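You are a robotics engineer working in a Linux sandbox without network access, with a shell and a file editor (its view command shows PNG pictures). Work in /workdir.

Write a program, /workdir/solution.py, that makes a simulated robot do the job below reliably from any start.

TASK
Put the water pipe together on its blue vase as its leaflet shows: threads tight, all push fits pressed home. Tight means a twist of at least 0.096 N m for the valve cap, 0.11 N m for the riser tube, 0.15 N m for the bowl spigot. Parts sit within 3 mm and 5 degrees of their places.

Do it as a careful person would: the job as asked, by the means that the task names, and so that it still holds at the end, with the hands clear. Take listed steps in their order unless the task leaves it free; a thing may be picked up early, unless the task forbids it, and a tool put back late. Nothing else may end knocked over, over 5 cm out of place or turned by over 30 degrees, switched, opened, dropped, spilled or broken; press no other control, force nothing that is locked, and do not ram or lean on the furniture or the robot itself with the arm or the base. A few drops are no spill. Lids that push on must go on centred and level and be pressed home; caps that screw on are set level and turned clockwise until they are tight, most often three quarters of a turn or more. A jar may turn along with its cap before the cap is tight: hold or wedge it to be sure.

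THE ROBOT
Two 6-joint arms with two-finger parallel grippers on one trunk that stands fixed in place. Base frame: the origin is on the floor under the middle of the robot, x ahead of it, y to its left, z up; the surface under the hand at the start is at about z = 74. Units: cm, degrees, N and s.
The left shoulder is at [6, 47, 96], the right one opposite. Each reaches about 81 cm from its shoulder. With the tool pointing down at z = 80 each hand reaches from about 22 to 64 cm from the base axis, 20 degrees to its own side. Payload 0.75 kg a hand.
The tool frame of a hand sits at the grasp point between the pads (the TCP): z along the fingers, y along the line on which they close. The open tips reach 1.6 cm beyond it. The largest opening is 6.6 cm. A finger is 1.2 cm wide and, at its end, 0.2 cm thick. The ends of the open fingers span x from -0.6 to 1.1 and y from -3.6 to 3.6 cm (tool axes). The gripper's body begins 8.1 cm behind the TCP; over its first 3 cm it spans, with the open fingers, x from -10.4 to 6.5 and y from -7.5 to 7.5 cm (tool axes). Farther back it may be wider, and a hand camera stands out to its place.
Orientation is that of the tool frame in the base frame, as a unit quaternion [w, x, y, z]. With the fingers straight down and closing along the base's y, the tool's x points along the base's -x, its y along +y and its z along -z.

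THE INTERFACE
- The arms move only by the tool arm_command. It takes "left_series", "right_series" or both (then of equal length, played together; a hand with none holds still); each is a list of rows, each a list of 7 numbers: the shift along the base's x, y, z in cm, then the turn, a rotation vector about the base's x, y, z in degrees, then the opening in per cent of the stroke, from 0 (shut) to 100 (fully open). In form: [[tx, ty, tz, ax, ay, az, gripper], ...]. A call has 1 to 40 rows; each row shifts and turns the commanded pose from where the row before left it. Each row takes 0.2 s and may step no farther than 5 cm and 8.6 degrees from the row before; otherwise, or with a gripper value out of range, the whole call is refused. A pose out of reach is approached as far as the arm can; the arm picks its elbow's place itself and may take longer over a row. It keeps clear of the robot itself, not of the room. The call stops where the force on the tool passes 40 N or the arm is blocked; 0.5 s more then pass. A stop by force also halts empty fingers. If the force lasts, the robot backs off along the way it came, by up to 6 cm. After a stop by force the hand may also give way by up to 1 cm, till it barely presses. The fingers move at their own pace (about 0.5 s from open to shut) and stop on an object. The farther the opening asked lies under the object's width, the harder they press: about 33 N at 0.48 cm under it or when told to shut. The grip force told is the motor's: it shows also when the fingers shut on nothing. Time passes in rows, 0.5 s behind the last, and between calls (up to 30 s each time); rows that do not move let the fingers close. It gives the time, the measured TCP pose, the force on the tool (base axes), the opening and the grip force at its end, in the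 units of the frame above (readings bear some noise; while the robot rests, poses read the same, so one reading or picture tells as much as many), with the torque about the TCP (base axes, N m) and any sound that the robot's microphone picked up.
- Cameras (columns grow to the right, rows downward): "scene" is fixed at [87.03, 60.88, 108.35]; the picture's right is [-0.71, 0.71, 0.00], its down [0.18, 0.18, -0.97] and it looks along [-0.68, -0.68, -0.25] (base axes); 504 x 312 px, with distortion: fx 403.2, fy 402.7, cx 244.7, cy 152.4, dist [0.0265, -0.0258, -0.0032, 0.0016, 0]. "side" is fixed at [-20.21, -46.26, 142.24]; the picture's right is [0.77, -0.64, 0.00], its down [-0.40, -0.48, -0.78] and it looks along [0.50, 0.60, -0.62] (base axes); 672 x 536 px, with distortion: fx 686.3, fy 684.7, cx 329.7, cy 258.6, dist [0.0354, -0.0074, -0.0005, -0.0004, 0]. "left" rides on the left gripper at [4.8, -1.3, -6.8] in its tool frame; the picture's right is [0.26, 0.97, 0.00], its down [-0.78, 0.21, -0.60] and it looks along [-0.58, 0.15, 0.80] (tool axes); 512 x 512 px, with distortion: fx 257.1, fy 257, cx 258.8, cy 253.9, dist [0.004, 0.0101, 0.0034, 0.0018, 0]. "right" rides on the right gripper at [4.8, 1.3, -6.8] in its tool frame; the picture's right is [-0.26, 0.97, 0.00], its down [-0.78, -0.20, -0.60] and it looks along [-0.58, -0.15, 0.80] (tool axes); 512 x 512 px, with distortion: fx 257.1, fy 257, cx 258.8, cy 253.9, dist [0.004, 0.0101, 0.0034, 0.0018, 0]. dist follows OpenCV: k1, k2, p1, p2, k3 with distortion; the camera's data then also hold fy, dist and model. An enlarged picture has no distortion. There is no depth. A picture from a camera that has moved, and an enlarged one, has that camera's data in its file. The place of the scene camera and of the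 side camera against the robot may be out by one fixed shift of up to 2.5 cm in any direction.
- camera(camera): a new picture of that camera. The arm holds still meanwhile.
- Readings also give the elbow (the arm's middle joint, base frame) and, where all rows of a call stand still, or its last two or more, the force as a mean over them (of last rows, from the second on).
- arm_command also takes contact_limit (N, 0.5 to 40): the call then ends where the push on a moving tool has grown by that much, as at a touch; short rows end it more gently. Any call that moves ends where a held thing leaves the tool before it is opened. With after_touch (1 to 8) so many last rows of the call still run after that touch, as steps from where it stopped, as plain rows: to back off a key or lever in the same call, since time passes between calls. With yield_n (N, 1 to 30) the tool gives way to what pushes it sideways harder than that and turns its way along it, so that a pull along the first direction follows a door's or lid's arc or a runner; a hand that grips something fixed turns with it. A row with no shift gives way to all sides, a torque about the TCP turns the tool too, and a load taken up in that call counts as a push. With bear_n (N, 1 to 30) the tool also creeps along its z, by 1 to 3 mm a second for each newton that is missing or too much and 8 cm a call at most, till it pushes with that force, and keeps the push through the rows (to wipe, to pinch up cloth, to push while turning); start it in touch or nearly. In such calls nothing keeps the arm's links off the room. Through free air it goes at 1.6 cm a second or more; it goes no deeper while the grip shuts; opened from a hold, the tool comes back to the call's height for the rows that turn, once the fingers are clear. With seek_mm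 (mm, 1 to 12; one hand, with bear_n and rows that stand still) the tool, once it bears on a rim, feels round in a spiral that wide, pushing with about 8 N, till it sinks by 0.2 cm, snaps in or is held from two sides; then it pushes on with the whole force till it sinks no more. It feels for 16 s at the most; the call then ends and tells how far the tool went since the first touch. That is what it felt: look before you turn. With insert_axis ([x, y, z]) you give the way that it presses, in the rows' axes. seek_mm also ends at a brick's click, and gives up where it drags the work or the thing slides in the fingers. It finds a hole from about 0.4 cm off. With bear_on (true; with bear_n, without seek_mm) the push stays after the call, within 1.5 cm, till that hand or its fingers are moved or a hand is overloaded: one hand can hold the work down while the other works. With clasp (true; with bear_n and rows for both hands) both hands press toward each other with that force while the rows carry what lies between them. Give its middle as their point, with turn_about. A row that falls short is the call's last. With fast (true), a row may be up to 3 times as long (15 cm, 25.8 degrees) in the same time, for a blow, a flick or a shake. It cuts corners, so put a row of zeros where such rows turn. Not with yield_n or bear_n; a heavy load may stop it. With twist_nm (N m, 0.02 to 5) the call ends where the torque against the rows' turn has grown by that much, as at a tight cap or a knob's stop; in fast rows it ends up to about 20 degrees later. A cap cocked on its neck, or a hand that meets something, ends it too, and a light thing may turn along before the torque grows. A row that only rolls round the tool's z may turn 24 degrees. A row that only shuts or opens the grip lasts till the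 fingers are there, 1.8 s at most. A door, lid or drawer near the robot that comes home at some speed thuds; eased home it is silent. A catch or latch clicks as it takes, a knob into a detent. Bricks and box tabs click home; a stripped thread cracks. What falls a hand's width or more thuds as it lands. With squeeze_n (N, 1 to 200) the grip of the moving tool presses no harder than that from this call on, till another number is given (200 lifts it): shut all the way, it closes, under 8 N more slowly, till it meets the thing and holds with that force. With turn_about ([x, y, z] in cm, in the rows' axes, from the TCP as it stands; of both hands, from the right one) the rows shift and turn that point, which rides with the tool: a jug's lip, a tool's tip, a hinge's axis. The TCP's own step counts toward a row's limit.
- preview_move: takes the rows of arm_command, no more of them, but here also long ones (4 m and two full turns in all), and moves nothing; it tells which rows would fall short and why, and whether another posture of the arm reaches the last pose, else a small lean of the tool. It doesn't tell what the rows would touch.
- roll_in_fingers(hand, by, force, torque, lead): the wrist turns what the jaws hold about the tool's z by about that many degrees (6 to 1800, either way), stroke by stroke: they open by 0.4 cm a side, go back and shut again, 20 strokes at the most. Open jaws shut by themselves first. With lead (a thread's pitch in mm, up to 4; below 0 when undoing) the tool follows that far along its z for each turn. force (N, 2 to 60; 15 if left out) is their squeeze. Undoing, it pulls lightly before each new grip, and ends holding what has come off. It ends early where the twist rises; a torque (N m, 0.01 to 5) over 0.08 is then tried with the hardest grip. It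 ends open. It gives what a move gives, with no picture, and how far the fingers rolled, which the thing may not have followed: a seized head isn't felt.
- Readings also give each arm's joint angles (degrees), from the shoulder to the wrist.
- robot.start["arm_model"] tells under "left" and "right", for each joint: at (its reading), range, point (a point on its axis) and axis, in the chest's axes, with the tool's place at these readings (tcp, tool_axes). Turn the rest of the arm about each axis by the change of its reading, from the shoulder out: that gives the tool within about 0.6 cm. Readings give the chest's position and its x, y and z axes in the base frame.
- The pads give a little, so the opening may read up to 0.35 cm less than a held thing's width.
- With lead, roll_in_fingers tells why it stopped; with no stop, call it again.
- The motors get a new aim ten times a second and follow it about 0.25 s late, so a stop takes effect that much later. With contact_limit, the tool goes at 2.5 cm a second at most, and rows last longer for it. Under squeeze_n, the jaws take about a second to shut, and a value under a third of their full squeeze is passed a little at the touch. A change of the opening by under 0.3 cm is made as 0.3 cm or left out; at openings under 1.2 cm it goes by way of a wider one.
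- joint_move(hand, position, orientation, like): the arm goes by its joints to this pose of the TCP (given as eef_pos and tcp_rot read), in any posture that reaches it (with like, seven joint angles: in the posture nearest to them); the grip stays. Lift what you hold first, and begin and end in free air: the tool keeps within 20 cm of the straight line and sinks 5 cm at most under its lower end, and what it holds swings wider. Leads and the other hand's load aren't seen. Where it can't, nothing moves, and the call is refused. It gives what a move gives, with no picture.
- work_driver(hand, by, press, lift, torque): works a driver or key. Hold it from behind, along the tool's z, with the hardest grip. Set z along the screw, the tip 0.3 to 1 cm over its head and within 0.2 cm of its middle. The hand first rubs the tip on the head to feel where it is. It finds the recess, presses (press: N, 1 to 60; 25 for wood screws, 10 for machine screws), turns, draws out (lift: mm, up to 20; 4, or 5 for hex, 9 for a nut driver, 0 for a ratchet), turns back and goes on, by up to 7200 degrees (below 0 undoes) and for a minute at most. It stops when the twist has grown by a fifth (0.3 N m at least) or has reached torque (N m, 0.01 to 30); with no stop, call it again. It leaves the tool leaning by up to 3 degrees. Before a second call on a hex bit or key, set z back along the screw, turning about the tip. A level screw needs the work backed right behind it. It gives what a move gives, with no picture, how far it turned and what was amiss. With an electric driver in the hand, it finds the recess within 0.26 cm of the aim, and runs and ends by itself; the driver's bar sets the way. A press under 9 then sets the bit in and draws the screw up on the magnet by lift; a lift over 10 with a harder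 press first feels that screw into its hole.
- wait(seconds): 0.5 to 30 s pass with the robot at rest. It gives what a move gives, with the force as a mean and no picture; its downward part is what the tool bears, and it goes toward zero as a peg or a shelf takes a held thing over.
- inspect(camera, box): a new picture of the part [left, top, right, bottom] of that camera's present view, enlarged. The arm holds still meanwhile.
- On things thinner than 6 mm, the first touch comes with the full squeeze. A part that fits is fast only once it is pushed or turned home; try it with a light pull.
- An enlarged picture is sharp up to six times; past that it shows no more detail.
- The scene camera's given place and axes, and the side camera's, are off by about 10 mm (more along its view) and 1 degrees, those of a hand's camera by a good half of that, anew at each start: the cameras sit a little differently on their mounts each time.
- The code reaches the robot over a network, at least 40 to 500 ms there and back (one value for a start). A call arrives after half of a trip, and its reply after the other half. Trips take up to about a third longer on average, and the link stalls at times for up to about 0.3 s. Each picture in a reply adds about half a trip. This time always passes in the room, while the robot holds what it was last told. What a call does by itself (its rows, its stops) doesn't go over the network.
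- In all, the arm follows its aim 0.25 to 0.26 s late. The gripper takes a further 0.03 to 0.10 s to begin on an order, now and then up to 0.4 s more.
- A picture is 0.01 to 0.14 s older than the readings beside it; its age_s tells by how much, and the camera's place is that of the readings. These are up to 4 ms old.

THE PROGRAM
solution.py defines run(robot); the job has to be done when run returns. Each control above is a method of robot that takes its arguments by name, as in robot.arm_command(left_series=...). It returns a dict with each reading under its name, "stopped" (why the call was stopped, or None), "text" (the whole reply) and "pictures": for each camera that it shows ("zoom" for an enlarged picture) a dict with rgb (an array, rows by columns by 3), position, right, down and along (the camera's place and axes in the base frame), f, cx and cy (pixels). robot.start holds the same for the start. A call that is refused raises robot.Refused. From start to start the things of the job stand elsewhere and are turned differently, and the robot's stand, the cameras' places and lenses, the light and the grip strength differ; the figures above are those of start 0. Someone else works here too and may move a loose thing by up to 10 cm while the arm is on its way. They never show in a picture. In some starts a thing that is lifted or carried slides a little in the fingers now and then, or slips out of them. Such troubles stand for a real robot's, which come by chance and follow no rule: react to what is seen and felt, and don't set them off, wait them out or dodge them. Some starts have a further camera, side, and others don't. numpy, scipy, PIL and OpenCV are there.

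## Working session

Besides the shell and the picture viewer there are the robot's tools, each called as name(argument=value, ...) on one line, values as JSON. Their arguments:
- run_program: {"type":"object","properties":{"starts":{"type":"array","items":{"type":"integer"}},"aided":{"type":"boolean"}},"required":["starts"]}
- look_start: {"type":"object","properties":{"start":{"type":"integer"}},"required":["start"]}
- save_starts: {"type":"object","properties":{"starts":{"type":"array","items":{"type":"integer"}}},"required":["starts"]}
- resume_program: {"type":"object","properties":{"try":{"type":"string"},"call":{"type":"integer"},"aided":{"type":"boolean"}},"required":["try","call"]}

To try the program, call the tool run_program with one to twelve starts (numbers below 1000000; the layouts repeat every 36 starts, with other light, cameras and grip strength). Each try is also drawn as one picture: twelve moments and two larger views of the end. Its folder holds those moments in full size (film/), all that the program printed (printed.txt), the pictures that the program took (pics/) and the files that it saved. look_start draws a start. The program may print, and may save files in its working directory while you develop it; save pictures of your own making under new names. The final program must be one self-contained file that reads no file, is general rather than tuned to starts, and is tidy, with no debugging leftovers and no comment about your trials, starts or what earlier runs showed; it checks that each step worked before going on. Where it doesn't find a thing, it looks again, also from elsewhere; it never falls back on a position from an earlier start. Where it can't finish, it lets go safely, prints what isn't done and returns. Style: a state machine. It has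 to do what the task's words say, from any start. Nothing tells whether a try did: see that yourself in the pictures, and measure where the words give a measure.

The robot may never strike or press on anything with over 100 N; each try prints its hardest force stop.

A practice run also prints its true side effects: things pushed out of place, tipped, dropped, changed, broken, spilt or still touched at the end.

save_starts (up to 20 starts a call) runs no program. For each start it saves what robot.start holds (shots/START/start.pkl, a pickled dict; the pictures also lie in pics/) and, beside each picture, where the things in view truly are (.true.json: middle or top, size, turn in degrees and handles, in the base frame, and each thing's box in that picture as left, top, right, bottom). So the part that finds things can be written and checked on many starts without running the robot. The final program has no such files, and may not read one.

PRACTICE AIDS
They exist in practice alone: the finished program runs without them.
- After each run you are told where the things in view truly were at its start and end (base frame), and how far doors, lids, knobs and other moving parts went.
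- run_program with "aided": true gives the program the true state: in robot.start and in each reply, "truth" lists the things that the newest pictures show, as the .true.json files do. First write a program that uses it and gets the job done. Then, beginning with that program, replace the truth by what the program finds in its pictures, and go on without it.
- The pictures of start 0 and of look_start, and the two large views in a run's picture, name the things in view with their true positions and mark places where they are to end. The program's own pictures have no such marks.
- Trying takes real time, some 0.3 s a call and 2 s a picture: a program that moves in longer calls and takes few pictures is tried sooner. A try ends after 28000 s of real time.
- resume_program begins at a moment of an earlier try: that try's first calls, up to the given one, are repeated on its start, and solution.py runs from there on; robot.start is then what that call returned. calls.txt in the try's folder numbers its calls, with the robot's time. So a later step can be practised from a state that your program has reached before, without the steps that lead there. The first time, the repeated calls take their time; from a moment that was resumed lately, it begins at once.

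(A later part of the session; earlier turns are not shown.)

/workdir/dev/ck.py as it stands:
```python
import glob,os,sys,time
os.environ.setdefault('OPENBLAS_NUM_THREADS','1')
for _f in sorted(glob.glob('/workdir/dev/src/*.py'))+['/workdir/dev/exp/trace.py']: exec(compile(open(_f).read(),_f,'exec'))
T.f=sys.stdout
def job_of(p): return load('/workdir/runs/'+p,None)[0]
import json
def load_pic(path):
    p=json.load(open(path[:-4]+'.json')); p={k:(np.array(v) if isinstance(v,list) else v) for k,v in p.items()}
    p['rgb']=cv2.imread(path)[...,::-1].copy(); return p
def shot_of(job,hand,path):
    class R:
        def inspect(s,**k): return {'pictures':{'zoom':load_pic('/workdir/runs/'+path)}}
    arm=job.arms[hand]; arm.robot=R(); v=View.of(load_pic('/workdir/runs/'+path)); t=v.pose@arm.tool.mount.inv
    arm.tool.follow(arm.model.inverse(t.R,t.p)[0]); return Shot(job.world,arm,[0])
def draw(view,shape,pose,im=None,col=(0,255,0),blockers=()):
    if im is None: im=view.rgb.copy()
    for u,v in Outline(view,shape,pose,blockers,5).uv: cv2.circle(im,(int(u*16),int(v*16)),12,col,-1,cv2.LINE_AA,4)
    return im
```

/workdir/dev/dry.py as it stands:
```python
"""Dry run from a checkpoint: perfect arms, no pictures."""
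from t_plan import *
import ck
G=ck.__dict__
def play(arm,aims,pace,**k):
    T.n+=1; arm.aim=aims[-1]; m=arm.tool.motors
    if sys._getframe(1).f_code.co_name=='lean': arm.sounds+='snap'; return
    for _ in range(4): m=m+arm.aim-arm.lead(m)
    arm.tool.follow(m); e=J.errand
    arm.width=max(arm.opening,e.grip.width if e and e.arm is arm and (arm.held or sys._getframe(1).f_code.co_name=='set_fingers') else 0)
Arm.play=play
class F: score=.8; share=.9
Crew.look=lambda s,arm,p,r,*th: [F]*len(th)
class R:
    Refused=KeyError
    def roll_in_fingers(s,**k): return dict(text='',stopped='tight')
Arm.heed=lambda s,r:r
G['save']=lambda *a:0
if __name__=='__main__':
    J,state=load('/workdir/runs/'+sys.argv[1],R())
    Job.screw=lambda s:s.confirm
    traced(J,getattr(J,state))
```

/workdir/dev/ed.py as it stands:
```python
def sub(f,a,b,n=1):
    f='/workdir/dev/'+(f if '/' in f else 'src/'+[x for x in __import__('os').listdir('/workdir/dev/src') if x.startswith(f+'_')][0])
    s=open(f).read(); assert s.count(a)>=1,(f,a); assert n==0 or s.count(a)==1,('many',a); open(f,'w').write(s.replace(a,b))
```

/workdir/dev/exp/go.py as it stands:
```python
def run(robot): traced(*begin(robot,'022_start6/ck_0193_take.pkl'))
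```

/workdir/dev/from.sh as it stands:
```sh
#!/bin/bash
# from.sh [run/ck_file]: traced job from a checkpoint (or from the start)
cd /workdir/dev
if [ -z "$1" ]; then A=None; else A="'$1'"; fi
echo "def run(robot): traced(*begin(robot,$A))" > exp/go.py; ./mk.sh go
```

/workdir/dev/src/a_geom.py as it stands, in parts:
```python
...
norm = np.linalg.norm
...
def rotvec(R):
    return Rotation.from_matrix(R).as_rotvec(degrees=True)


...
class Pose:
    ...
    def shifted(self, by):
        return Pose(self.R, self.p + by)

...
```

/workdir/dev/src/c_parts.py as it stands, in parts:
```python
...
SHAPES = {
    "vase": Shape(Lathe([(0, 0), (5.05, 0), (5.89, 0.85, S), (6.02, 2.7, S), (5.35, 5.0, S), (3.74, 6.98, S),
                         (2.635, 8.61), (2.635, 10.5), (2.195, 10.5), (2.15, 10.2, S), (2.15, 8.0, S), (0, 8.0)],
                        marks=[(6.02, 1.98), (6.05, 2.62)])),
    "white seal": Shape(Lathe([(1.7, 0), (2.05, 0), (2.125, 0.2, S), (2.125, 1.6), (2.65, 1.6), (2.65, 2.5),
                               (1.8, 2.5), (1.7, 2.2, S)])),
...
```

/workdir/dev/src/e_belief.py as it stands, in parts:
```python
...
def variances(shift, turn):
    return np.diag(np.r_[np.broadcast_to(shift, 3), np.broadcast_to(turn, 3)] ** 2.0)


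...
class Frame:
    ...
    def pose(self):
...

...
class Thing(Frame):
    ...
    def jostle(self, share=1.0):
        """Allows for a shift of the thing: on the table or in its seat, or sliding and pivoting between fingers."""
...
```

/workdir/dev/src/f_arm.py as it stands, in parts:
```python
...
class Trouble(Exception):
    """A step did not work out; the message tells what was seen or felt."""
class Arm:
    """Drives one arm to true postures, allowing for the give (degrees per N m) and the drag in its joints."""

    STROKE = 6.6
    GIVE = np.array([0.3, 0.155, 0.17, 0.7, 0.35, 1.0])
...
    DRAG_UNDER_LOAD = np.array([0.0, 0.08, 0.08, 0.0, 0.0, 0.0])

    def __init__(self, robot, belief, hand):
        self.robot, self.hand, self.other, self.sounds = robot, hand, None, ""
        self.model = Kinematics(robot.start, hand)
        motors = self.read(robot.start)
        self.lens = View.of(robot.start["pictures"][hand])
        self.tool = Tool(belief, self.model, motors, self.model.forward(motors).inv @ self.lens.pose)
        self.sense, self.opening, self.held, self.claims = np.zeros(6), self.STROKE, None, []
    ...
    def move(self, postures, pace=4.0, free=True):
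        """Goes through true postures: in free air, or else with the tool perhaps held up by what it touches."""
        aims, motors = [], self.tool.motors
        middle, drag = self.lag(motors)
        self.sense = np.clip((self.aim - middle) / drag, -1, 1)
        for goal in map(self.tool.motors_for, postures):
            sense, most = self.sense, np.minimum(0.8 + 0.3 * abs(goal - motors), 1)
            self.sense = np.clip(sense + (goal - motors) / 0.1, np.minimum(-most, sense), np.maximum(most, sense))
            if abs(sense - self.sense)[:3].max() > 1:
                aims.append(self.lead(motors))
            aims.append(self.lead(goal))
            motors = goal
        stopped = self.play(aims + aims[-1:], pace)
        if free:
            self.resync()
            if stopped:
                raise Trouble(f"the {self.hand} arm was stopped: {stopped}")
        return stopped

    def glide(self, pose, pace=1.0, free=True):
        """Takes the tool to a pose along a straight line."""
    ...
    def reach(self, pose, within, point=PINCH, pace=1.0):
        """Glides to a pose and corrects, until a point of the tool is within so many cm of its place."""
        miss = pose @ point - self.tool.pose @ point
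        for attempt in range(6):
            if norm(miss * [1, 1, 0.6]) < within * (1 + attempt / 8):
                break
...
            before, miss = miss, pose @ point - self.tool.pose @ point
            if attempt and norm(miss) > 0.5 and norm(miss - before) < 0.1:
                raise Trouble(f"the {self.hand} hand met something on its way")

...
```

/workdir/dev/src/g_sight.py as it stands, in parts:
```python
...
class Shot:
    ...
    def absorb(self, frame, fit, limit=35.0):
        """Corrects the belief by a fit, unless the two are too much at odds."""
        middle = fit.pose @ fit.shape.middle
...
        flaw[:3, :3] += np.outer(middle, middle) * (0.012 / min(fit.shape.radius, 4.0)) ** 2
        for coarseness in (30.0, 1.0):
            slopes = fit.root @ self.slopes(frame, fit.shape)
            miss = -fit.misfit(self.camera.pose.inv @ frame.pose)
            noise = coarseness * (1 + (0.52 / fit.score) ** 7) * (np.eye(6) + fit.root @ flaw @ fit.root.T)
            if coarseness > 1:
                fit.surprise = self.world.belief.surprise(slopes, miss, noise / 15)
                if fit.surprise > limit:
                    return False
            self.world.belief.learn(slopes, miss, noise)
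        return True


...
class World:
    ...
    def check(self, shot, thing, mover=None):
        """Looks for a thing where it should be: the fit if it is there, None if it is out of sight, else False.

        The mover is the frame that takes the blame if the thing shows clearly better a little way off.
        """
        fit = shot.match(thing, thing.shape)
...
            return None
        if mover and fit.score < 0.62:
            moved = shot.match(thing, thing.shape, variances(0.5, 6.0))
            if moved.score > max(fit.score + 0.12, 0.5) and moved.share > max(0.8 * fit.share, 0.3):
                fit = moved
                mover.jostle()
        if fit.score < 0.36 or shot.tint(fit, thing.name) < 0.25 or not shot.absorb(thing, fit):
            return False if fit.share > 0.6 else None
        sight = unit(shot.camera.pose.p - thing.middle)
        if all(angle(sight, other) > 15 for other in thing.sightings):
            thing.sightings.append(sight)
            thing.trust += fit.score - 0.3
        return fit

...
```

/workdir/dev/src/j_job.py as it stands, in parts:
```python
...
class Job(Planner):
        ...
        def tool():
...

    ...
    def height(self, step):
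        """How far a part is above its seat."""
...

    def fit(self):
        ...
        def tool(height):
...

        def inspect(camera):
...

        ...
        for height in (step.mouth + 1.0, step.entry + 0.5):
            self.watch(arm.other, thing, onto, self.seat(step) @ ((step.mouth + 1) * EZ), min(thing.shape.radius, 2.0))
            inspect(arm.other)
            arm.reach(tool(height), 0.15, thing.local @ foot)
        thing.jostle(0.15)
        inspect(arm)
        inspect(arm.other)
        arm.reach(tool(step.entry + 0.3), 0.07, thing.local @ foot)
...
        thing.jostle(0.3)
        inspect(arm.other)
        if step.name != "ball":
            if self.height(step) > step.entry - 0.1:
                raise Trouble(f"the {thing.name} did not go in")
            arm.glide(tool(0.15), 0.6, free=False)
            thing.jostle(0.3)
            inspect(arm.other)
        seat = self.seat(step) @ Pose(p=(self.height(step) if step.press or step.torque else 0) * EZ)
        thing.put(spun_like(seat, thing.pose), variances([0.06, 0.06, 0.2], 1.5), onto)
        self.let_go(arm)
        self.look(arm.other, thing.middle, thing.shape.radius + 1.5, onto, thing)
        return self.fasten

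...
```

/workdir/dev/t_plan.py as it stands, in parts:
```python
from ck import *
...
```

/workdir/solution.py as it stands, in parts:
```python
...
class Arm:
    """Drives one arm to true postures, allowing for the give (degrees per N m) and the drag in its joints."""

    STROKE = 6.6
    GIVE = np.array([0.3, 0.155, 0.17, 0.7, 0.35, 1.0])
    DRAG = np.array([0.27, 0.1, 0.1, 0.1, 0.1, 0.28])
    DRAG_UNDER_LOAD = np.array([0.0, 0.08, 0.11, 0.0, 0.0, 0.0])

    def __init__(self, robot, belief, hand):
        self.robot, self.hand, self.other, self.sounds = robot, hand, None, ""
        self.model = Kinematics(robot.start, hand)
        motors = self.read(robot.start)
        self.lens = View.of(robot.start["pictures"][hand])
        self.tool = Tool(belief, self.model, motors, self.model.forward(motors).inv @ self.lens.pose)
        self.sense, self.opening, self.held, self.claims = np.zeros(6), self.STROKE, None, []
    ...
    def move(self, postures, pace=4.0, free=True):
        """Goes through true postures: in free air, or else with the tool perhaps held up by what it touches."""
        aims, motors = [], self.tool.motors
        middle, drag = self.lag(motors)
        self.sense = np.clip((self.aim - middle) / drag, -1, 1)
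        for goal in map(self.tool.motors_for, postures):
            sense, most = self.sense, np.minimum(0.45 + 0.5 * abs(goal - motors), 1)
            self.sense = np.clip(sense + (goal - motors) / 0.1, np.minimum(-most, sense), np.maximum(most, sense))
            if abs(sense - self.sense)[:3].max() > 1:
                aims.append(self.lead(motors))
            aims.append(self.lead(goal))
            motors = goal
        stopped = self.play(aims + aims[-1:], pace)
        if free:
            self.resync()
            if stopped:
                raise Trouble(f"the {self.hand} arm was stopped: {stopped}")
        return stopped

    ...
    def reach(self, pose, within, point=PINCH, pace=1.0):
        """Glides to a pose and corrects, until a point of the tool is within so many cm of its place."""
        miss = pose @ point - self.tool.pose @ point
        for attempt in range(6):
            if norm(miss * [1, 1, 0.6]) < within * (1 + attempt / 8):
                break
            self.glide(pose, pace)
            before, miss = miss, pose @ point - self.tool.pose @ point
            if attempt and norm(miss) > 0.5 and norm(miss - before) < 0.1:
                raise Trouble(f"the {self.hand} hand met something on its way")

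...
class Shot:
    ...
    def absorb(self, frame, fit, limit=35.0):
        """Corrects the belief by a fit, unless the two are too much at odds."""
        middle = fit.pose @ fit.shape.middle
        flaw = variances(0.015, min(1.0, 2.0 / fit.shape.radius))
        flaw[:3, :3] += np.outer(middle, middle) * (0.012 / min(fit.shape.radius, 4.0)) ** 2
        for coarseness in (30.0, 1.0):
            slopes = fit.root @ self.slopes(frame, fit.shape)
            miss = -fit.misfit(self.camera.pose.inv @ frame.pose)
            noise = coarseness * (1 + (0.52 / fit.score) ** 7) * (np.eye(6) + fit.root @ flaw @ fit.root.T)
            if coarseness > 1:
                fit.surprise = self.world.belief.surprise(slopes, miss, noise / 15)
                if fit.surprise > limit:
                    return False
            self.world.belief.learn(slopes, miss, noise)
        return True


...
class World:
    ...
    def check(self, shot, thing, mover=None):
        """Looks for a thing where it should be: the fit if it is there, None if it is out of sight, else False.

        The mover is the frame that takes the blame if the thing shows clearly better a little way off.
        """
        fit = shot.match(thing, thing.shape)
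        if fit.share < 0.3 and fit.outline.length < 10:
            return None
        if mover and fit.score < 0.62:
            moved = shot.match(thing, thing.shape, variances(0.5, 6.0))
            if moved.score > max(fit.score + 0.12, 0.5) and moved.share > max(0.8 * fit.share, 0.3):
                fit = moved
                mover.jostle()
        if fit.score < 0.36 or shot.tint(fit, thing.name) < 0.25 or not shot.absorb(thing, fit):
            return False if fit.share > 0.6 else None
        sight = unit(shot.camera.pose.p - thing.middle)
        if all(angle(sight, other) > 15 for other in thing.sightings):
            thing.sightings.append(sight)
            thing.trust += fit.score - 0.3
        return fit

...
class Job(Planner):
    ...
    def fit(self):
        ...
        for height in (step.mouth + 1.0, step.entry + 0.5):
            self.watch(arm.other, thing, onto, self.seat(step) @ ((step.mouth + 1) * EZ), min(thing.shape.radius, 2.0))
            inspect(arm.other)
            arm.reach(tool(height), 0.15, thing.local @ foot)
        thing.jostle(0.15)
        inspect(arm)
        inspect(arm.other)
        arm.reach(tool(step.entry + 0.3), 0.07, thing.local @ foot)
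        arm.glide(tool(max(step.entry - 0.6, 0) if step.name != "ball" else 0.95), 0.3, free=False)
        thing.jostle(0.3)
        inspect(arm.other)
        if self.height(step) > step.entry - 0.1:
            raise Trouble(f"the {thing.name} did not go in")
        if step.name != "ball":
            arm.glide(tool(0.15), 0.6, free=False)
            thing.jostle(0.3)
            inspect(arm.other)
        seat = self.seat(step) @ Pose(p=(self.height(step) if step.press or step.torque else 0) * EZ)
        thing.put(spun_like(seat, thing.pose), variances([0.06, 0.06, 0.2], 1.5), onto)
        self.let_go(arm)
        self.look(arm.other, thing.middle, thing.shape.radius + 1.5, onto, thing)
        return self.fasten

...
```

```bash
cd /workdir/dev; python3 - <<'E'
from ed import sub
sub('f','DRAG = np.array([0.27, 0.1, 0.1, 0.1, 0.1, 0.28])','DRAG = np.array([0.27, 0.1, 0.08, 0.1, 0.1, 0.28])')
sub('f','[0.0, 0.08, 0.11, 0.0, 0.0, 0.0]','[0.0, 0.08, 0.08, 0.0, 0.0, 0.0]')
sub('f','np.minimum(0.45 + 0.5 * abs(goal - motors), 1)','np.minimum(0.8 + 0.3 * abs(goal - motors), 1)')
sub('f','''            self.glide(pose, pace)
            before, miss''','''            askew = norm(rotvec(pose.R @ self.tool.pose.R.T)) > 1.0
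            self.glide(pose if askew or norm(miss) > 1.0 else self.tool.pose.shifted(miss), pace)
            before, miss''')
sub('g','flaw = variances(0.015, min(1.0, 2.0 / fit.shape.radius))','flaw = variances(0.015, 200 if fit.shape is SHAPES["ball"] else min(1.0, 2.0 / fit.shape.radius))')
sub('g','if fit.share < 0.3 and fit.outline.length < 10:','if fit.share < (0.15 if fit.score > 0.65 else 0.3) and fit.outline.length < 10:')
sub('j','''        arm.glide(tool(max(step.entry - 0.6, 0) if step.name != "ball" else 0.95), 0.3, free=False)
        thing.jostle(0.3)
        inspect(arm.other)
        if self.height(step) > step.entry - 0.1:
            raise Trouble(f"the {thing.name} did not go in")
        if step.name != "ball":
''','''        arm.glide(tool(max(step.entry - 0.6, 0) if step.name != "ball" else 1.05), 0.3, free=False)
        thing.jostle(0.3)
        inspect(arm.other)
        if step.name != "ball":
            if self.height(step) > step.entry - 0.1:
                raise Trouble(f"the {thing.name} did not go in")
''')
E
python3 dry.py 023_start6/ck_0248_choose.pkl | tail -3; ./from.sh 023_start6/ck_0248_choose.pkl; sed -i 's/-e .s\/ check\/\/. | cut/-e "s\/ check\/\/" -e "s\/ Mz [-0-9.]*\/\/" -e "s\/ y-\\?[0-9]*$\/\/" | cut/' lg; cat lg
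```

```text
    raise Trouble(f"the {arm.hand} arm found no clear way")
ck.Trouble: the right arm found no clear way

2169 ../solution.py
#!/bin/bash
# lg run [from-pattern]: compact log
sed -n "/${2:-.}/,\$p" /workdir/runs/$1*/log.txt | sed -e 's/  */ /g' -e 's/\[ /[/g' -e 's/ \]/]/g' -e 's/, / /g' -e 's/ \. arm_//' -e "s/ check//" -e "s/ Mz [-0-9.]*//" -e "s/ y-\?[0-9]*$//" | cut -c1-${W:-190}
```

resume_program(try="023_start6", call=248, aided=true)

```text
start 6: the program ran to its end; ended at 767 s after 118 calls; force stops 0; side effects: none; picture: runs/024_start6/film.png
truly, at the start (base frame, cm): water pipe vase middle [40.8, -13.7, 79.2], turned -88.0 degrees; valve ball middle [38.5, 5.5, 76.8], turned -90.0 degrees; brass collar middle [57.4, -13.8, 75.3], turned 17.0 degrees; green stem bead middle [35.8, -40.1, 75.5], turned -179.0 degrees; coal dish middle [53.2, -31.2, 74.8], turned 87.0 degrees; coal lid middle [39.1, -26.6, 75.6], turned -111.0 degrees; large white seal middle [48.1, -2.7, 75.2], turned 95.0 degrees; water pipe hub middle [50.0, 9.4, 76.6], turned 72.0 degrees; valve cap middle [55.7, -4.0, 75.0], turned -15.0 degrees; small black seal middle [53.1, 19.0, 74.9], turned -11.0 degrees; hose spigot middle [24.7, -38.2, 74.9], turned -95.0 degrees; riser tube middle [22.6, -17.3, 75.0], turned 115.0 degrees; bowl spigot middle [27.5, 15.9, 75.4], turned -9.0 degrees; orange bowl seal middle [42.4, -35.4, 75.0], turned -72.0 degrees; clay pipe head middle [26.9, -29.3, 76.6], turned -14.0 degrees; oak cap rail middle [40.5, 24.9, 75.3], turned 0.0 degrees
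truly, at the end (base frame, cm): water pipe vase middle [42.6, -14.3, 79.2], turned -111.0 degrees; valve ball middle [39.0, -16.3, 88.2], turned -36.0 degrees; brass collar middle [57.4, -13.8, 75.3], turned 17.0 degrees; green stem bead middle [35.8, -40.1, 75.5], turned -179.0 degrees; coal dish middle [53.2, -31.2, 74.8], turned 87.0 degrees; coal lid middle [39.1, -26.6, 75.6], turned -111.0 degrees; large white seal middle [42.6, -14.3, 84.2], turned 8.0 degrees; water pipe hub middle [42.6, -14.3, 83.0], turned 29.0 degrees; valve cap middle [39.0, -16.3, 88.9], turned -130.0 degrees; small black seal middle [46.1, -12.4, 88.9], turned -106.0 degrees; hose spigot middle [24.7, -38.2, 74.9], turned -95.0 degrees; riser tube middle [22.6, -17.3, 75.0], turned 115.0 degrees; bowl spigot middle [27.5, 15.9, 75.4], turned -9.0 degrees; orange bowl seal middle [42.4, -35.4, 75.0], turned -72.0 degrees; clay pipe head middle [26.9, -29.3, 76.6], turned -14.0 degrees; dome stud middle [27.9, 43.0, 76.8], turned -90.0 degrees
```

```bash
cd /workdir/dev; W=1000 ./lg 024
```

```text
248 STATE choose ball 0s cpu 0
248 ERRAND right ball 6.35 fit [0. 0.8] tilts 22.83 23.98
248 STATE take ball 0s cpu 1
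249 l 25 [27.41 43.36 111.22] F [3.1 -1.7 2.2] w 3.29 0.1 
250 r 10 [36.72 4.37 82.97] F [-3.3 -7.7 1.5] w 2.7 0.0 
251 r ball ok 0.78 1.0 0 [38.47 5.62 76.83] t1.2 TRUE [38.5 5.5 76.8] t0
252 r 5 [37.42 5.46 80.08] F [-4.6 -5.9 2.1] w 2.7 0.0 miss [-0.5 1.6 -1.2]
253 r ball ok 0.73 1.0 0 [38.47 5.61 76.82] t1.2 TRUE [38.5 5.5 76.8] t0
254 r 3 [37.68 5.77 78.7] F [-4.9 -6.8 1.7] w 2.7 0.1 miss [-0.9 -0.7 -0.2]
255 r 2 [37.87 6.07 78.14] F [-4.2 -7.3 1.7] w 2.7 0.0 miss [-0.2 0.2 -0.4]
256 r 1 [37.89 6.2 78.19] F [-4.9 -8.2 2.5] w 1.03 32.8 
257 r 7 [38. 6.23 82.61] F [-0.2 0.4 -3.] w 1.03 32.9 miss [0.7 0.3 -0.9]
258 r ball ok 0.83 0.68 0 [38.57 5.7 81.31] t0.9 loc [0.61 0.01 1.87] TRUE [38.6 5.6 81.3] t0
258 STATE fit ball 369s cpu 2
259 r 12 [38.02 -16.56 93.24] F [5.6 5.2 0.1] w 1.03 33.0 
260 r hub ok 0.59 0.71 0 [40.76 -13.58 82.96] t0.2 loc [0.02 -0.01 -6.02] TRUE [40.7 -13.7 83.0] t0
260 r ball ok 0.74 0.65 0 [38.38 -16.69 91.9] t0.8 loc [0.57 -0.02 1.96] TRUE [38.3 -16.9 92.0] t1
261 l 18 [37.7 -9.31 92.29] F [-4.4 6.2 1.9] w 6.61 0.0 
262 l hub ok 0.59 0.29 3 [40.76 -13.55 82.97] t0.1 loc [0.05 -0.03 -6.02] TRUE [40.7 -13.7 83.0] t0
262 l ball ok 0.76 0.48 1 [38.28 -16.73 92.05] t0.3 loc [0.63 0. 1.85] TRUE [38.3 -16.9 92.0] t1
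263 r 4 [37.74 -16.67 91.66] F [-0.5 1.1 3.5] w 1.03 33.2 miss [-0.8 -0.2 0.3]
264 l 3 [38.44 -8.83 92.37] F [-1.2 0.1 -3.6] w 6.61 0.0 
265 l hub ok 0.69 0.22 5 [40.76 -13.53 82.97] t0.1 loc [0.07 -0.03 -6.02] TRUE [40.7 -13.7 83.0] t0
265 l ball ok 0.76 0.44 1 [38.06 -16.73 90.45] t0.3 loc [0.63 0. 1.85] TRUE [38.1 -17.0 90.4] t1
266 r 2 [37.81 -16.63 91.16] F [-0.7 1.2 3.] w 1.03 32.7 miss [0.1 -0.1 0.3]
267 r hub ok 0.51 0.51 1 [40.76 -13.53 82.97] t0.1 loc [0.07 -0.03 -6.02] TRUE [40.7 -13.7 83.0] t0
267 r ball ok 0.7 0.68 0 [38.17 -16.77 89.92] t0.3 loc [0.63 0.01 1.85] TRUE [38.1 -16.9 89.9] t1
268 l hub ok 0.7 0.17 5 [40.75 -13.53 82.98] t0.1 loc [0.08 -0.03 -6.02] TRUE [40.7 -13.7 83.0] t0
268 l ball ok 0.63 0.57 1 [38.16 -16.77 89.92] t0.2 loc [0.64 0.01 1.85] TRUE [38.1 -16.9 89.9] t1
269 r 3 [37.84 -16.67 90.94] F [0. -1.1 2.] w 1.03 33.3 miss [-0. -0.1 0.]
270 r 3 [37.9 -16.64 90.52] F [-0.2 -0.2 3.4] w 1.03 33.0 miss [0.8 0.3 0.4]
271 l hub ok 0.74 0.14 11 [40.75 -13.52 82.98] t0.3 loc [0.09 -0.05 -6.02] TRUE [40.7 -13.7 83.0] t0
271 l ball ok 0.7 0.41 2 [38.24 -16.67 89.4] t0.3 loc [0.59 -0.01 1.79] TRUE [38.3 -16.9 89.3] t1
272 r 1 [37.99 -16.63 90.54] F [2. -0.6 5.] w 2.11 0.0 
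273 r 7 [37.41 -18.19 94.06] F [0.9 1.4 -3.9] w 2.12 0.0 miss [0.7 -0.4 -1.1]
274 l hub ok 0.66 0.29 4 [40.75 -13.52 82.98] t0.3 loc [0.09 -0.05 -6.02] TRUE [40.7 -13.8 83.0] t0
274 l ball ok 0.86 0.38 2 [38.05 -16.7 88.21] t0.2 loc [-4.16 0.05 10.7] TRUE [38.0 -16.8 88.2] t34
274 STATE fasten ball 393s cpu 5
274 STATE confirm ball 393s cpu 5
274 STATE choose black seal 393s cpu 5
274 ERRAND left black seal 8.69 fit [0. 1.6] tilts 35.99 35.78
274 STATE take black seal 393s cpu 5
275 l 19 [50.49 18.28 81.3] F [1. -0.4 3.2] w 3.8 0.0 
276 l black seal ok 0.84 1.0 0 [53.16 19.18 74.92] t0.2 TRUE [53.1 19.0 74.9] t0
277 l 6 [51.76 18.76 78.68] F [-3.8 3.4 1.9] w 3.8 0.1 miss [-0.5 0.7 -0.7]
278 l black seal ok 0.84 1.0 0 [53.16 19.17 74.93] t0.2 TRUE [53.1 19.0 74.9] t0
279 l 3 [52.66 18.97 77.5] F [-4.4 3.8 3.3] w 3.8 0.0 miss [-0.4 0.1 0.2]
280 l 2 [53.02 18.85 77.02] F [-4.3 2.6 2.6] w 3.8 0.0 miss [-0. -2.1 0.4]
281 l 3 [52.97 19.26 76.73] F [4.3 -4.9 -3.3] w 3.8 0.1 miss [-0.7 1.9 -2.5]
282 l 3 [53.09 19.13 77.07] F [-0.3 0.9 -3.6] w 3.8 0.0 miss [0.5 0.6 0.9]
283 l 1 [53.2 19.03 77.23] F [3.8 -2.9 -3.6] w 2.14 0.7 
284 l 6 [53.23 19.07 81.93] F [4.1 -3.1 -4.4] w 2.14 1.0 miss [0.6 -0.3 2.3]
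285 l black seal ok 0.53 0.88 2 [53.57 19.23 79.6] t2.0 loc [1.25 0.03 2.89] TRUE [53.3 19.0 79.7] t1
285 STATE fit black seal 410s cpu 6
286 r 11 [28.58 -43.61 110.82] F [0.5 0. -2.6] w 2.12 0.0 
287 l 19 [42.69 -9.94 94.62] F [-6.6 9.8 -0.4] w 2.14 1.1 
288 l hub ok 0.65 0.41 4 [40.76 -13.53 82.97] t0.3 loc [0.09 -0.06 -6.02] TRUE [40.7 -13.8 83.0] t0
288 l black seal ok 0.5 0.89 0 [42.97 -10.56 92.34] t1.4 loc [1.27 0.03 2.89] TRUE [42.7 -10.5 92.5] t2
289 r 12 [46.39 -16.02 94.11] F [-6.8 -2.6 -0.2] w 6.61 0.1 
290 r hub ok 0.6 0.33 2 [40.75 -13.54 82.98] t0.3 loc [0.08 -0.05 -6.01] TRUE [40.7 -13.8 83.0] t0
290 r black seal ok 0.44 0.77 9 [42.83 -10.42 92.6] t1.7 loc [1.39 -0.03 2.59] TRUE [42.7 -10.6 92.5] t2
291 l 5 [43.62 -9.78 92.81] F [8. -12.7 -0.4] w 2.21 4.1 miss [3.8 2. -1.6]
292 l 3 [43.11 -10.06 92.85] F [6.6 -9.8 -1.] w 2.27 5.0 miss [-1.3 -0.8 -1.3]
293 r 6 [45.65 -17.76 90.83] F [1.1 0.7 2.7] w 6.61 0.1 
294 r hub ok 0.65 0.23 3 [40.74 -13.57 82.97] t0.3 loc [0.08 -0.05 -6.01] TRUE [40.7 -13.8 83.0] t0
294 r black seal ok 0.78 0.81 1 [43.22 -10.53 90.85] t1.1 loc [1.4 -0.02 2.57] TRUE [43.2 -10.6 90.8] t1
295 l 3 [43.47 -9.87 92.59] F [7.8 -13.3 0.4] w 2.27 4.9 miss [1.7 1.1 1.2]
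296 l 3 [43.13 -9.92 92.55] F [-0.5 1.2 -0.6] w 2.27 5.5 miss [-1.5 0.6 0.7]
297 l hub ok 0.57 0.29 1 [40.74 -13.57 82.97] t0.3 loc [0.08 -0.05 -6.01] TRUE [40.7 -13.8 83.0] t0
297 l black seal ok 0.72 0.98 0 [43.19 -10.37 90.51] t0.5 loc [1.42 -0.02 2.57] TRUE [43.2 -10.5 90.5] t0
298 r hub ok 0.66 0.23 2 [40.72 -13.57 82.97] t0.3 loc [0.08 -0.05 -6.02] TRUE [40.7 -13.8 83.0] t0
298 r black seal ok 0.78 0.83 2 [43.19 -10.37 90.54] t0.7 loc [1.42 -0.01 2.56] TRUE [43.2 -10.5 90.5] t0
299 l 4 [43.26 -10.26 92.43] F [-5.9 10.4 -0.2] w 2.27 5.9 miss [0. -2.4 1.8]
300 l 4 [43.31 -9.97 92.17] F [7.8 -13.3 0.2] w 2.27 5.7 miss [0.5 0.3 -0.8]
301 l 10 [43.27 -10.02 91.22] F [2.4 -4.9 1.4] w 2.27 5.6 miss [-0. -0.1 -1.2]
302 r hub ok 0.62 0.2 1 [40.71 -13.58 82.97] t0.4 loc [0.08 -0.05 -6.02] TRUE [40.7 -13.8 83.0] t0
302 r black seal ok 0.74 0.63 1 [43.36 -10.5 89.19] t1.4 loc [1.41 -0.02 2.59] TRUE [43.4 -10.6 89.2] t2
303 l 2 [43.29 -9.98 91.21] F [-6.6 9.3 -0.6] w 2.27 5.4 miss [-0.2 0.7 0.7]
304 r hub ok 0.63 0.2 1 [40.71 -13.58 82.97] t0.4 loc [0.09 -0.06 -6.02] TRUE [40.7 -13.7 83.0] t0
304 r black seal ok 0.74 0.63 0 [43.36 -10.42 89.15] t1.0 loc [1.39 -0.02 2.6] TRUE [43.3 -10.5 89.1] t1
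305 l 1 [43.3 -10.06 91.25] F [-1.8 0.9 0.6] w 3.37 0.0 
306 l 7 [42.1 -8.02 94.53] F [7.6 -9.9 -0.5] w 3.37 0.1 miss [1.3 1.1 -0.]
307 r hub ok 0.59 0.22 3 [40.71 -13.58 82.96] t0.4 loc [0.09 -0.06 -6.02] TRUE [40.7 -13.7 83.0] t0
307 r black seal ok 0.77 0.81 0 [43.39 -10.48 89.05] t0.3 loc [4.12 -0. 11.22] TRUE [43.4 -10.6 89.0] t0
307 STATE fasten black seal 446s cpu 10
307 STATE press black seal 446s cpu 10
308 l 20 [27.26 43.04 110.97] F [4. -1.6 2.3] w 3.37 0.0 
309 r 18 [43.26 -9.71 93.78] F [-6. -6.7 -1.6] w 3.49 0.0 
310 r black seal ok 0.74 1.0 0 [43.39 -10.47 89.05] t0.3 loc [4.12 0. 11.22] TRUE [43.4 -10.6 89.0] t0
311 r 4 [43.36 -9.82 92.04] F [0. 0.7 1.5] w 1.6 0.0 miss [0.4 -0.6 1.3]
312 r 3 [43.34 -9.76 91.38] F [1.5 2. 5.1] w 1.6 0.0 miss [0.4 -0.1 -0.2]
313 r 4 [43.35 -9.75 91.37] F [-0.7 -1.8 7.7] w 1.6 0.0 
314 r 4 [43.32 -9.78 91.35] F [-1.5 -2. 11.6] w 1.6 0.1 
315 r 5 [43.32 -9.8 91.2] F [-1.8 -1.7 17.4] w 1.57 0.1 {'heard': 'snap pop'}
316 r 9 [43.45 -9.6 91.28] F [4.2 4.8 4.2] w 1.6 0.1 {'heard': 'snap'}
317 r 7 [43.32 -9.73 94.13] F [0.5 1.4 -3.8] w 1.6 0.0 miss [0.1 0.5 -2.5]
318 STATE confirm black seal 470s cpu 11
318 STATE choose valve cap 470s cpu 11
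318 ERRAND right valve cap 6.17 fit [0. 1.4] tilts 24.05 24.11
318 STATE take valve cap 470s cpu 11
319 r 16 [54.01 -5.16 81.16] F [0.2 0.6 1.2] w 4.1 0.0 
320 r valve cap ok 0.79 1.0 0 [55.64 -3.85 75.] t0.3 TRUE [55.7 -4.0 75.0] t0
321 r 6 [54.85 -4.38 78.68] F [-8.9 -7.4 2.8] w 4.1 0.1 miss [1.6 -1.2 1.1]
322 r valve cap ok 0.77 1.0 0 [55.63 -3.85 74.99] t0.3 TRUE [55.7 -4.0 75.0] t0
323 r 3 [54.93 -3.72 77.15] F [-8. -7.7 1.8] w 4.1 0.0 miss [-1.2 0.2 0.6]
324 r 2 [55.23 -3.47 76.59] F [-8. -7.6 2.6] w 4.1 0.1 miss [0.3 0.8 0.6]
325 r 1 [55.25 -3.47 76.56] F [-8.9 -7.2 1.8] w 2.48 32.6 
326 r 7 [55.31 -3.41 80.96] F [0.3 0.3 -4.] w 2.48 33.1 miss [0.1 0.5 -0.9]
327 r valve cap ok 0.78 0.94 0 [55.7 -3.82 79.4] t0.6 loc [0.9 -0.01 2.46] TRUE [55.7 -4.0 79.4] t1
327 STATE fit valve cap 484s cpu 12
328 r 18 [37.76 -16.4 94.05] F [4.3 3.5 -1.6] w 2.48 33.4 
329 r hub ok 0.54 0.53 4 [40.72 -13.59 82.97] t0.4 loc [0.08 -0.06 -6.02] TRUE [40.7 -13.7 83.0] t0
329 r valve cap ok 0.7 0.95 0 [38.07 -16.94 92.32] t0.7 loc [0.91 -0.01 2.46] TRUE [38.1 -17.0 92.3] t0
330 l 18 [38. -8.93 92.58] F [-4.3 5.6 1.3] w 6.55 0.0 
331 l hub ok 0.59 0.29 1 [40.72 -13.59 82.97] t0.4 loc [0.08 -0.06 -6.02] TRUE [40.7 -13.7 83.0] t0
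331 l valve cap ok 0.72 0.64 0 [38.04 -16.9 92.33] t0.5 loc [0.89 -0.02 2.49] TRUE [38.1 -17.0 92.3] t0
332 r 4 [37.74 -16.36 92.58] F [0.5 1.1 2.4] w 2.48 32.9 miss [0.5 -0.6 0.3]
333 l 15 [34.01 -10.03 88.58] F [0.7 -2.3 2.5] w 6.55 0.1 
334 l hub ok 0.58 0.21 4 [40.74 -13.58 82.98] t0.3 loc [0.08 -0.06 -6.01] TRUE [40.7 -13.7 83.0] t0
334 l valve cap ok 0.68 0.66 1 [38.06 -16.84 90.72] t0.2 loc [0.9 -0.02 2.48] TRUE [38.1 -17.0 90.7] t0
335 r 2 [37.75 -16.26 92.07] F [0.2 -1. 1.5] w 2.48 32.8 miss [0.9 0. -0.1]
336 r hub ok 0.53 0.3 1 [40.73 -13.59 82.98] t0.3 loc [0.08 -0.06 -6.01] TRUE [40.7 -13.7 83.0] t0
336 r valve cap ok 0.71 0.94 0 [38.18 -16.81 90.31] t0.4 loc [0.9 -0.02 2.48] TRUE [38.2 -16.9 90.3] t0
337 l hub ok 0.49 0.2 2 [40.73 -13.58 82.98] t0.3 loc [0.08 -0.06 -6.01] TRUE [40.7 -13.7 83.0] t0
337 l valve cap ok 0.65 0.65 8 [38.2 -16.8 90.25] t0.4 loc [0.89 -0.02 2.52] TRUE [38.2 -16.9 90.2] t0
338 r 2 [37.61 -16.22 91.82] F [0.2 -0.6 1.9] w 2.48 33.1 miss [-0.2 0.8 -1.]
339 r 3 [37.48 -16.38 91.7] F [2.9 3.4 -2.3] w 2.48 32.8 miss [-1.9 -0.8 -2.2]
340 r 3 [37.65 -16.18 92.12] F [-2.3 -1.2 -1.2] w 2.48 33.2 miss [-0.5 1.2 1.9]
341 r 3 [37.69 -16.28 91.89] F [0.1 0.8 0.6] w 2.48 33.2 miss [0.1 0.2 -0.3]
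342 r 5 [37.7 -16.29 91.25] F [-0.9 -0.7 2.9] w 2.48 33.3 miss [0.5 0.3 2.3]
343 l hub ok 0.48 0.13 4 [40.73 -13.59 82.99] t0.3 loc [0.08 -0.06 -6.01] TRUE [40.7 -13.7 83.0] t0
343 l valve cap ok 0.66 0.6 2 [38.11 -16.75 89.51] t2.3 loc [0.94 -0.02 2.45] TRUE [38.1 -16.9 89.5] t3
344 r 4 [37.55 -16.22 90.7] F [0.3 -0.9 7.6] w 2.48 32.9 miss [0.5 0.3 2.8]
345 l hub ok 0.4 0.13 2 [40.73 -13.59 82.99] t0.3 loc [0.08 -0.06 -6.01] TRUE [40.7 -13.7 83.0] t0
345 l valve cap ok 0.64 0.6 0 [38.09 -16.74 88.93] t0.3 loc [0.99 -0.02 2.45] TRUE [38.1 -16.9 88.9] t0
346 r 1 [37.55 -16.29 90.62] F [-0.1 -1.3 1.7] w 3.58 0.0 
347 r 6 [36.37 -17.55 94.31] F [3.6 3.9 -0.7] w 3.58 0.1 miss [1.5 -1.7 1.5]
348 l hub ok 0.38 0.16 2 [40.73 -13.59 82.99] t0.3 loc [0.08 -0.06 -6.01] TRUE [40.7 -13.7 83.0] t0
348 l valve cap ok 0.71 1.0 0 [38.08 -16.75 88.94] t0.1 loc [-4.11 -0. 11.02] TRUE [38.1 -16.9 88.9] t0
348 STATE fasten valve cap 519s cpu 18
348 STATE screw valve cap 519s cpu 18
349 l 22 [27.66 43.65 110.69] F [4.6 -0.8 2.6] w 6.55 0.0 
350 r 6 [38.04 -16.31 93.94] F [-5.2 -4.5 -0.1] w 4.09 0.1 
351 r valve cap ok 0.73 1.0 1 [38.08 -16.76 88.94] t0.1 loc [-4.12 -0.01 11.02] TRUE [38.1 -16.9 88.9] t0
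352 r 6 [38.17 -16.38 90.7] F [0.1 1. 1.1] w 4.09 0.0 miss [0.1 1.1 0.1]
353 r 2 [38.19 -16.52 90.06] F [0.1 1. 2.6] w 4.09 0.0 miss [0.2 -0.6 -0.1]
354 . roll r 0 {'by': 180 'force': 15 'torque': 0.12480000000000001 'lead': 1.5} [38.51 -16.5 89.45] F [0.3 0.6 0.2] w 6.61 0.0 the twist at the wrist rose to the torque asked for {'fingers rolled': 13.0 'strokes': 2}
354 time: 586.3
left_eef_pos: [27.46 43.8 110.61]
left_tcp_rot: [-0.009 0.125 0.992 0.008]
left_force: [0.4 -1.1 0.2]
left_mean force: [0.05 -0.3 -0.14]
left_wrist_torque: [0.0 0.0 0.05]
left_width: 6.55
left_grip_force: 0.0
left_joint angles: [9.3 -25.5 0.0 106.0 -0.9 100.5 -5.2]
left_elbow: [-1.39 48.22 125.6]
right_eef_pos: [38.51 -16.5 89.45]
right_tcp_rot: [0.011 -0.589 0.808 -0.025]
right_force: [0.3 0.6 0.2]
right_mean force: [0.27 0.06 0.13]
right_wrist_torque: [-0.01 0.04 -0.02]
right_width: 6.61
right_grip_force: 0.0
right_joint angles: [44.5 22.2 0.0 91.7 -3.3 65.4 -26.4]
right_elbow: [17.98 -35.2 121.49]
chest position: [-0.01 -0.01 96.0]
chest axes: [[1.0 0.0 0.0] [0.0 1.0 0.0] [0.0 0.0 1.0]]
fingers rolled: 13.0
strokes: 2
stopped: the twist at the wrist rose to the torque asked for
356 . roll r 0 {'by': 180 'force': 15 'torque': 0.12480000000000001 'lead': 1.5} [39.1 -16.35 88.41] F [2.1 1.8 -0.2] w 6.59 0.0 the twist at the wrist rose to the torque asked for {'fingers rolled': 21.0 'strokes': 2}
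356 time: 630.0
left_eef_pos: [27.45 43.81 110.63]
left_tcp_rot: [-0.008 0.124 0.992 0.008]
left_force: [0.5 -0.2 0.6]
left_mean force: [0.16 -0.19 0.17]
left_wrist_torque: [0.0 0.04 0.01]
left_width: 6.55
left_grip_force: 0.1
left_joint angles: [9.3 -25.5 0.0 106.0 -0.9 100.5 -5.2]
left_elbow: [-1.39 48.22 125.6]
right_eef_pos: [39.1 -16.35 88.41]
right_tcp_rot: [0.016 -0.443 0.896 -0.027]
right_force: [2.1 1.8 -0.2]
right_mean force: [2.15 1.87 0.4]
right_wrist_torque: [-0.02 0.08 -0.1]
right_width: 6.59
right_grip_force: 0.0
right_joint angles: [44.3 24.0 0.0 91.0 -3.9 64.3 -6.6]
right_elbow: [18.61 -34.7 120.99]
chest position: [-0.01 -0.01 96.0]
chest axes: [[1.0 0.0 0.0] [0.0 1.0 0.0] [0.0 0.0 1.0]]
fingers rolled: 21.0
strokes: 2
stopped: the twist at the wrist rose to the torque asked for
358 . roll r 0 {'by': 180 'force': 15 'torque': 0.12480000000000001 'lead': 1.5} [39.35 -16.09 88.65] F [1.4 1.6 0.7] w 6.59 0.2 the twist at the wrist rose to the torque asked for {'fingers rolled': 8.0 'strokes': 2}
358 time: 662.3
left_eef_pos: [27.45 43.82 110.63]
left_tcp_rot: [-0.008 0.125 0.992 0.008]
left_force: [0.2 0.1 0.0]
left_mean force: [-0.21 0.07 -0.1]
left_wrist_torque: [-0.01 0.03 0.0]
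left_width: 6.55
left_grip_force: 0.1
left_joint angles: [9.3 -25.5 0.0 106.0 -0.9 100.5 -5.3]
left_elbow: [-1.48 48.2 125.6]
right_eef_pos: [39.35 -16.09 88.65]
right_tcp_rot: [0.02 -0.352 0.935 -0.023]
right_force: [1.4 1.6 0.7]
right_mean force: [1.36 1.47 0.63]
right_wrist_torque: [-0.05 0.11 -0.11]
right_width: 6.59
right_grip_force: 0.2
right_joint angles: [44.3 24.2 0.0 90.0 -3.7 64.8 4.5]
right_elbow: [18.71 -34.58 120.89]
chest position: [-0.01 -0.01 96.0]
chest axes: [[1.0 0.0 0.0] [0.0 1.0 0.0] [0.0 0.0 1.0]]
fingers rolled: 8.0
strokes: 2
stopped: the twist at the wrist rose to the torque asked for
360 . roll r 0 {'by': 180 'force': 15 'torque': 0.12480000000000001 'lead': 1.5} [39.52 -15.87 89.12] F [1.4 1.3 0.9] w 6.59 0.2 the force on the tool changed by as much as was asked; the commanded pose is now the measured one {'fingers rolled': 8.0 'strokes': 1}
360 time: 698.0
left_eef_pos: [27.44 43.82 110.64]
left_tcp_rot: [-0.008 0.125 0.992 0.008]
left_force: [-0.2 0.0 -0.5]
left_wrist_torque: [0.02 0.0 -0.01]
left_width: 6.55
left_grip_force: 0.0
left_joint angles: [9.3 -25.5 0.0 106.0 -0.9 100.5 -5.3]
left_elbow: [-1.48 48.2 125.6]
right_eef_pos: [39.52 -15.87 89.12]
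right_tcp_rot: [0.021 0.237 0.971 -0.009]
right_force: [1.4 1.3 0.9]
right_wrist_torque: [0.15 -0.05 -0.03]
right_width: 6.59
right_grip_force: 0.2
right_joint angles: [44.0 24.7 0.0 88.2 -2.8 66.7 72.5]
right_elbow: [18.91 -34.5 120.79]
chest position: [-0.01 -0.01 96.0]
chest axes: [[1.0 0.0 0.0] [0.0 1.0 0.0] [0.0 0.0 1.0]]
stopped: the force on the tool changed by as much as was asked; the commanded pose is now the measured one
fingers rolled: 8.0
strokes: 1
362 . roll r 0 {'by': 180 'force': 15 'torque': 0.12480000000000001 'lead': 1.5} [39.43 -16.01 89.56] F [-0.7 -0.3 -0.3] w 6.61 0.1 the twist at the wrist rose to the torque asked for {'fingers rolled': 21.0 'strokes': 2}
362 time: 730.0
left_eef_pos: [27.44 43.82 110.64]
left_tcp_rot: [-0.008 0.125 0.992 0.008]
left_force: [0.1 0.3 -0.4]
left_mean force: [-0.1 -0.17 -0.14]
left_wrist_torque: [-0.02 0.03 -0.01]
left_width: 6.55
left_grip_force: 0.0
left_joint angles: [9.3 -25.5 0.0 106.0 -0.9 100.5 -5.3]
left_elbow: [-1.48 48.2 125.6]
right_eef_pos: [39.43 -16.01 89.56]
right_tcp_rot: [0.017 0.408 0.913 -0.009]
right_force: [-0.7 -0.3 -0.3]
right_mean force: [-1.0 -0.47 -0.36]
right_wrist_torque: [0.03 0.01 -0.07]
right_width: 6.61
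right_grip_force: 0.1
right_joint angles: [43.8 24.5 0.0 87.6 -2.3 68.1 92.9]
right_elbow: [18.89 -34.6 120.8]
chest position: [-0.01 -0.01 96.0]
chest axes: [[1.0 0.0 0.0] [0.0 1.0 0.0] [0.0 0.0 1.0]]
fingers rolled: 21.0
strokes: 2
stopped: the twist at the wrist rose to the torque asked for
364 . roll r 0 {'by': 180 'force': 15 'torque': 0.12480000000000001 'lead': 1.5} [39.65 -16.13 89.82] F [-1.4 -1. -0.4] w 6.55 0.1 the twist at the wrist rose to the torque asked for {'fingers rolled': 34.0 'strokes': 2}
364 time: 763.4
left_eef_pos: [27.44 43.82 110.64]
left_tcp_rot: [-0.008 0.125 0.992 0.008]
left_force: [0.7 -0.5 -0.4]
left_mean force: [-0.01 -0.07 0.03]
left_wrist_torque: [-0.02 0.0 0.02]
left_width: 6.55
left_grip_force: 0.1
left_joint angles: [9.3 -25.5 0.0 106.0 -0.9 100.5 -5.3]
left_elbow: [-1.48 48.2 125.6]
right_eef_pos: [39.65 -16.13 89.82]
right_tcp_rot: [0.017 0.203 0.979 -0.012]
right_force: [-1.4 -1.0 -0.4]
right_mean force: [-0.72 -0.87 -0.61]
right_wrist_torque: [0.05 -0.03 -0.01]
right_width: 6.55
right_grip_force: 0.1
right_joint angles: [43.6 24.3 0.0 87.4 -2.6 68.3 67.9]
right_elbow: [18.9 -34.7 120.89]
chest position: [-0.01 -0.01 96.0]
chest axes: [[1.0 0.0 0.0] [0.0 1.0 0.0] [0.0 0.0 1.0]]
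fingers rolled: 34.0
strokes: 2
stopped: the twist at the wrist rose to the torque asked for
366 r 11 [38.15 -16.41 94.6] F [2.4 1.5 -2.1] w 3.74 0.0 miss [-1. 0.4 2.5]
```

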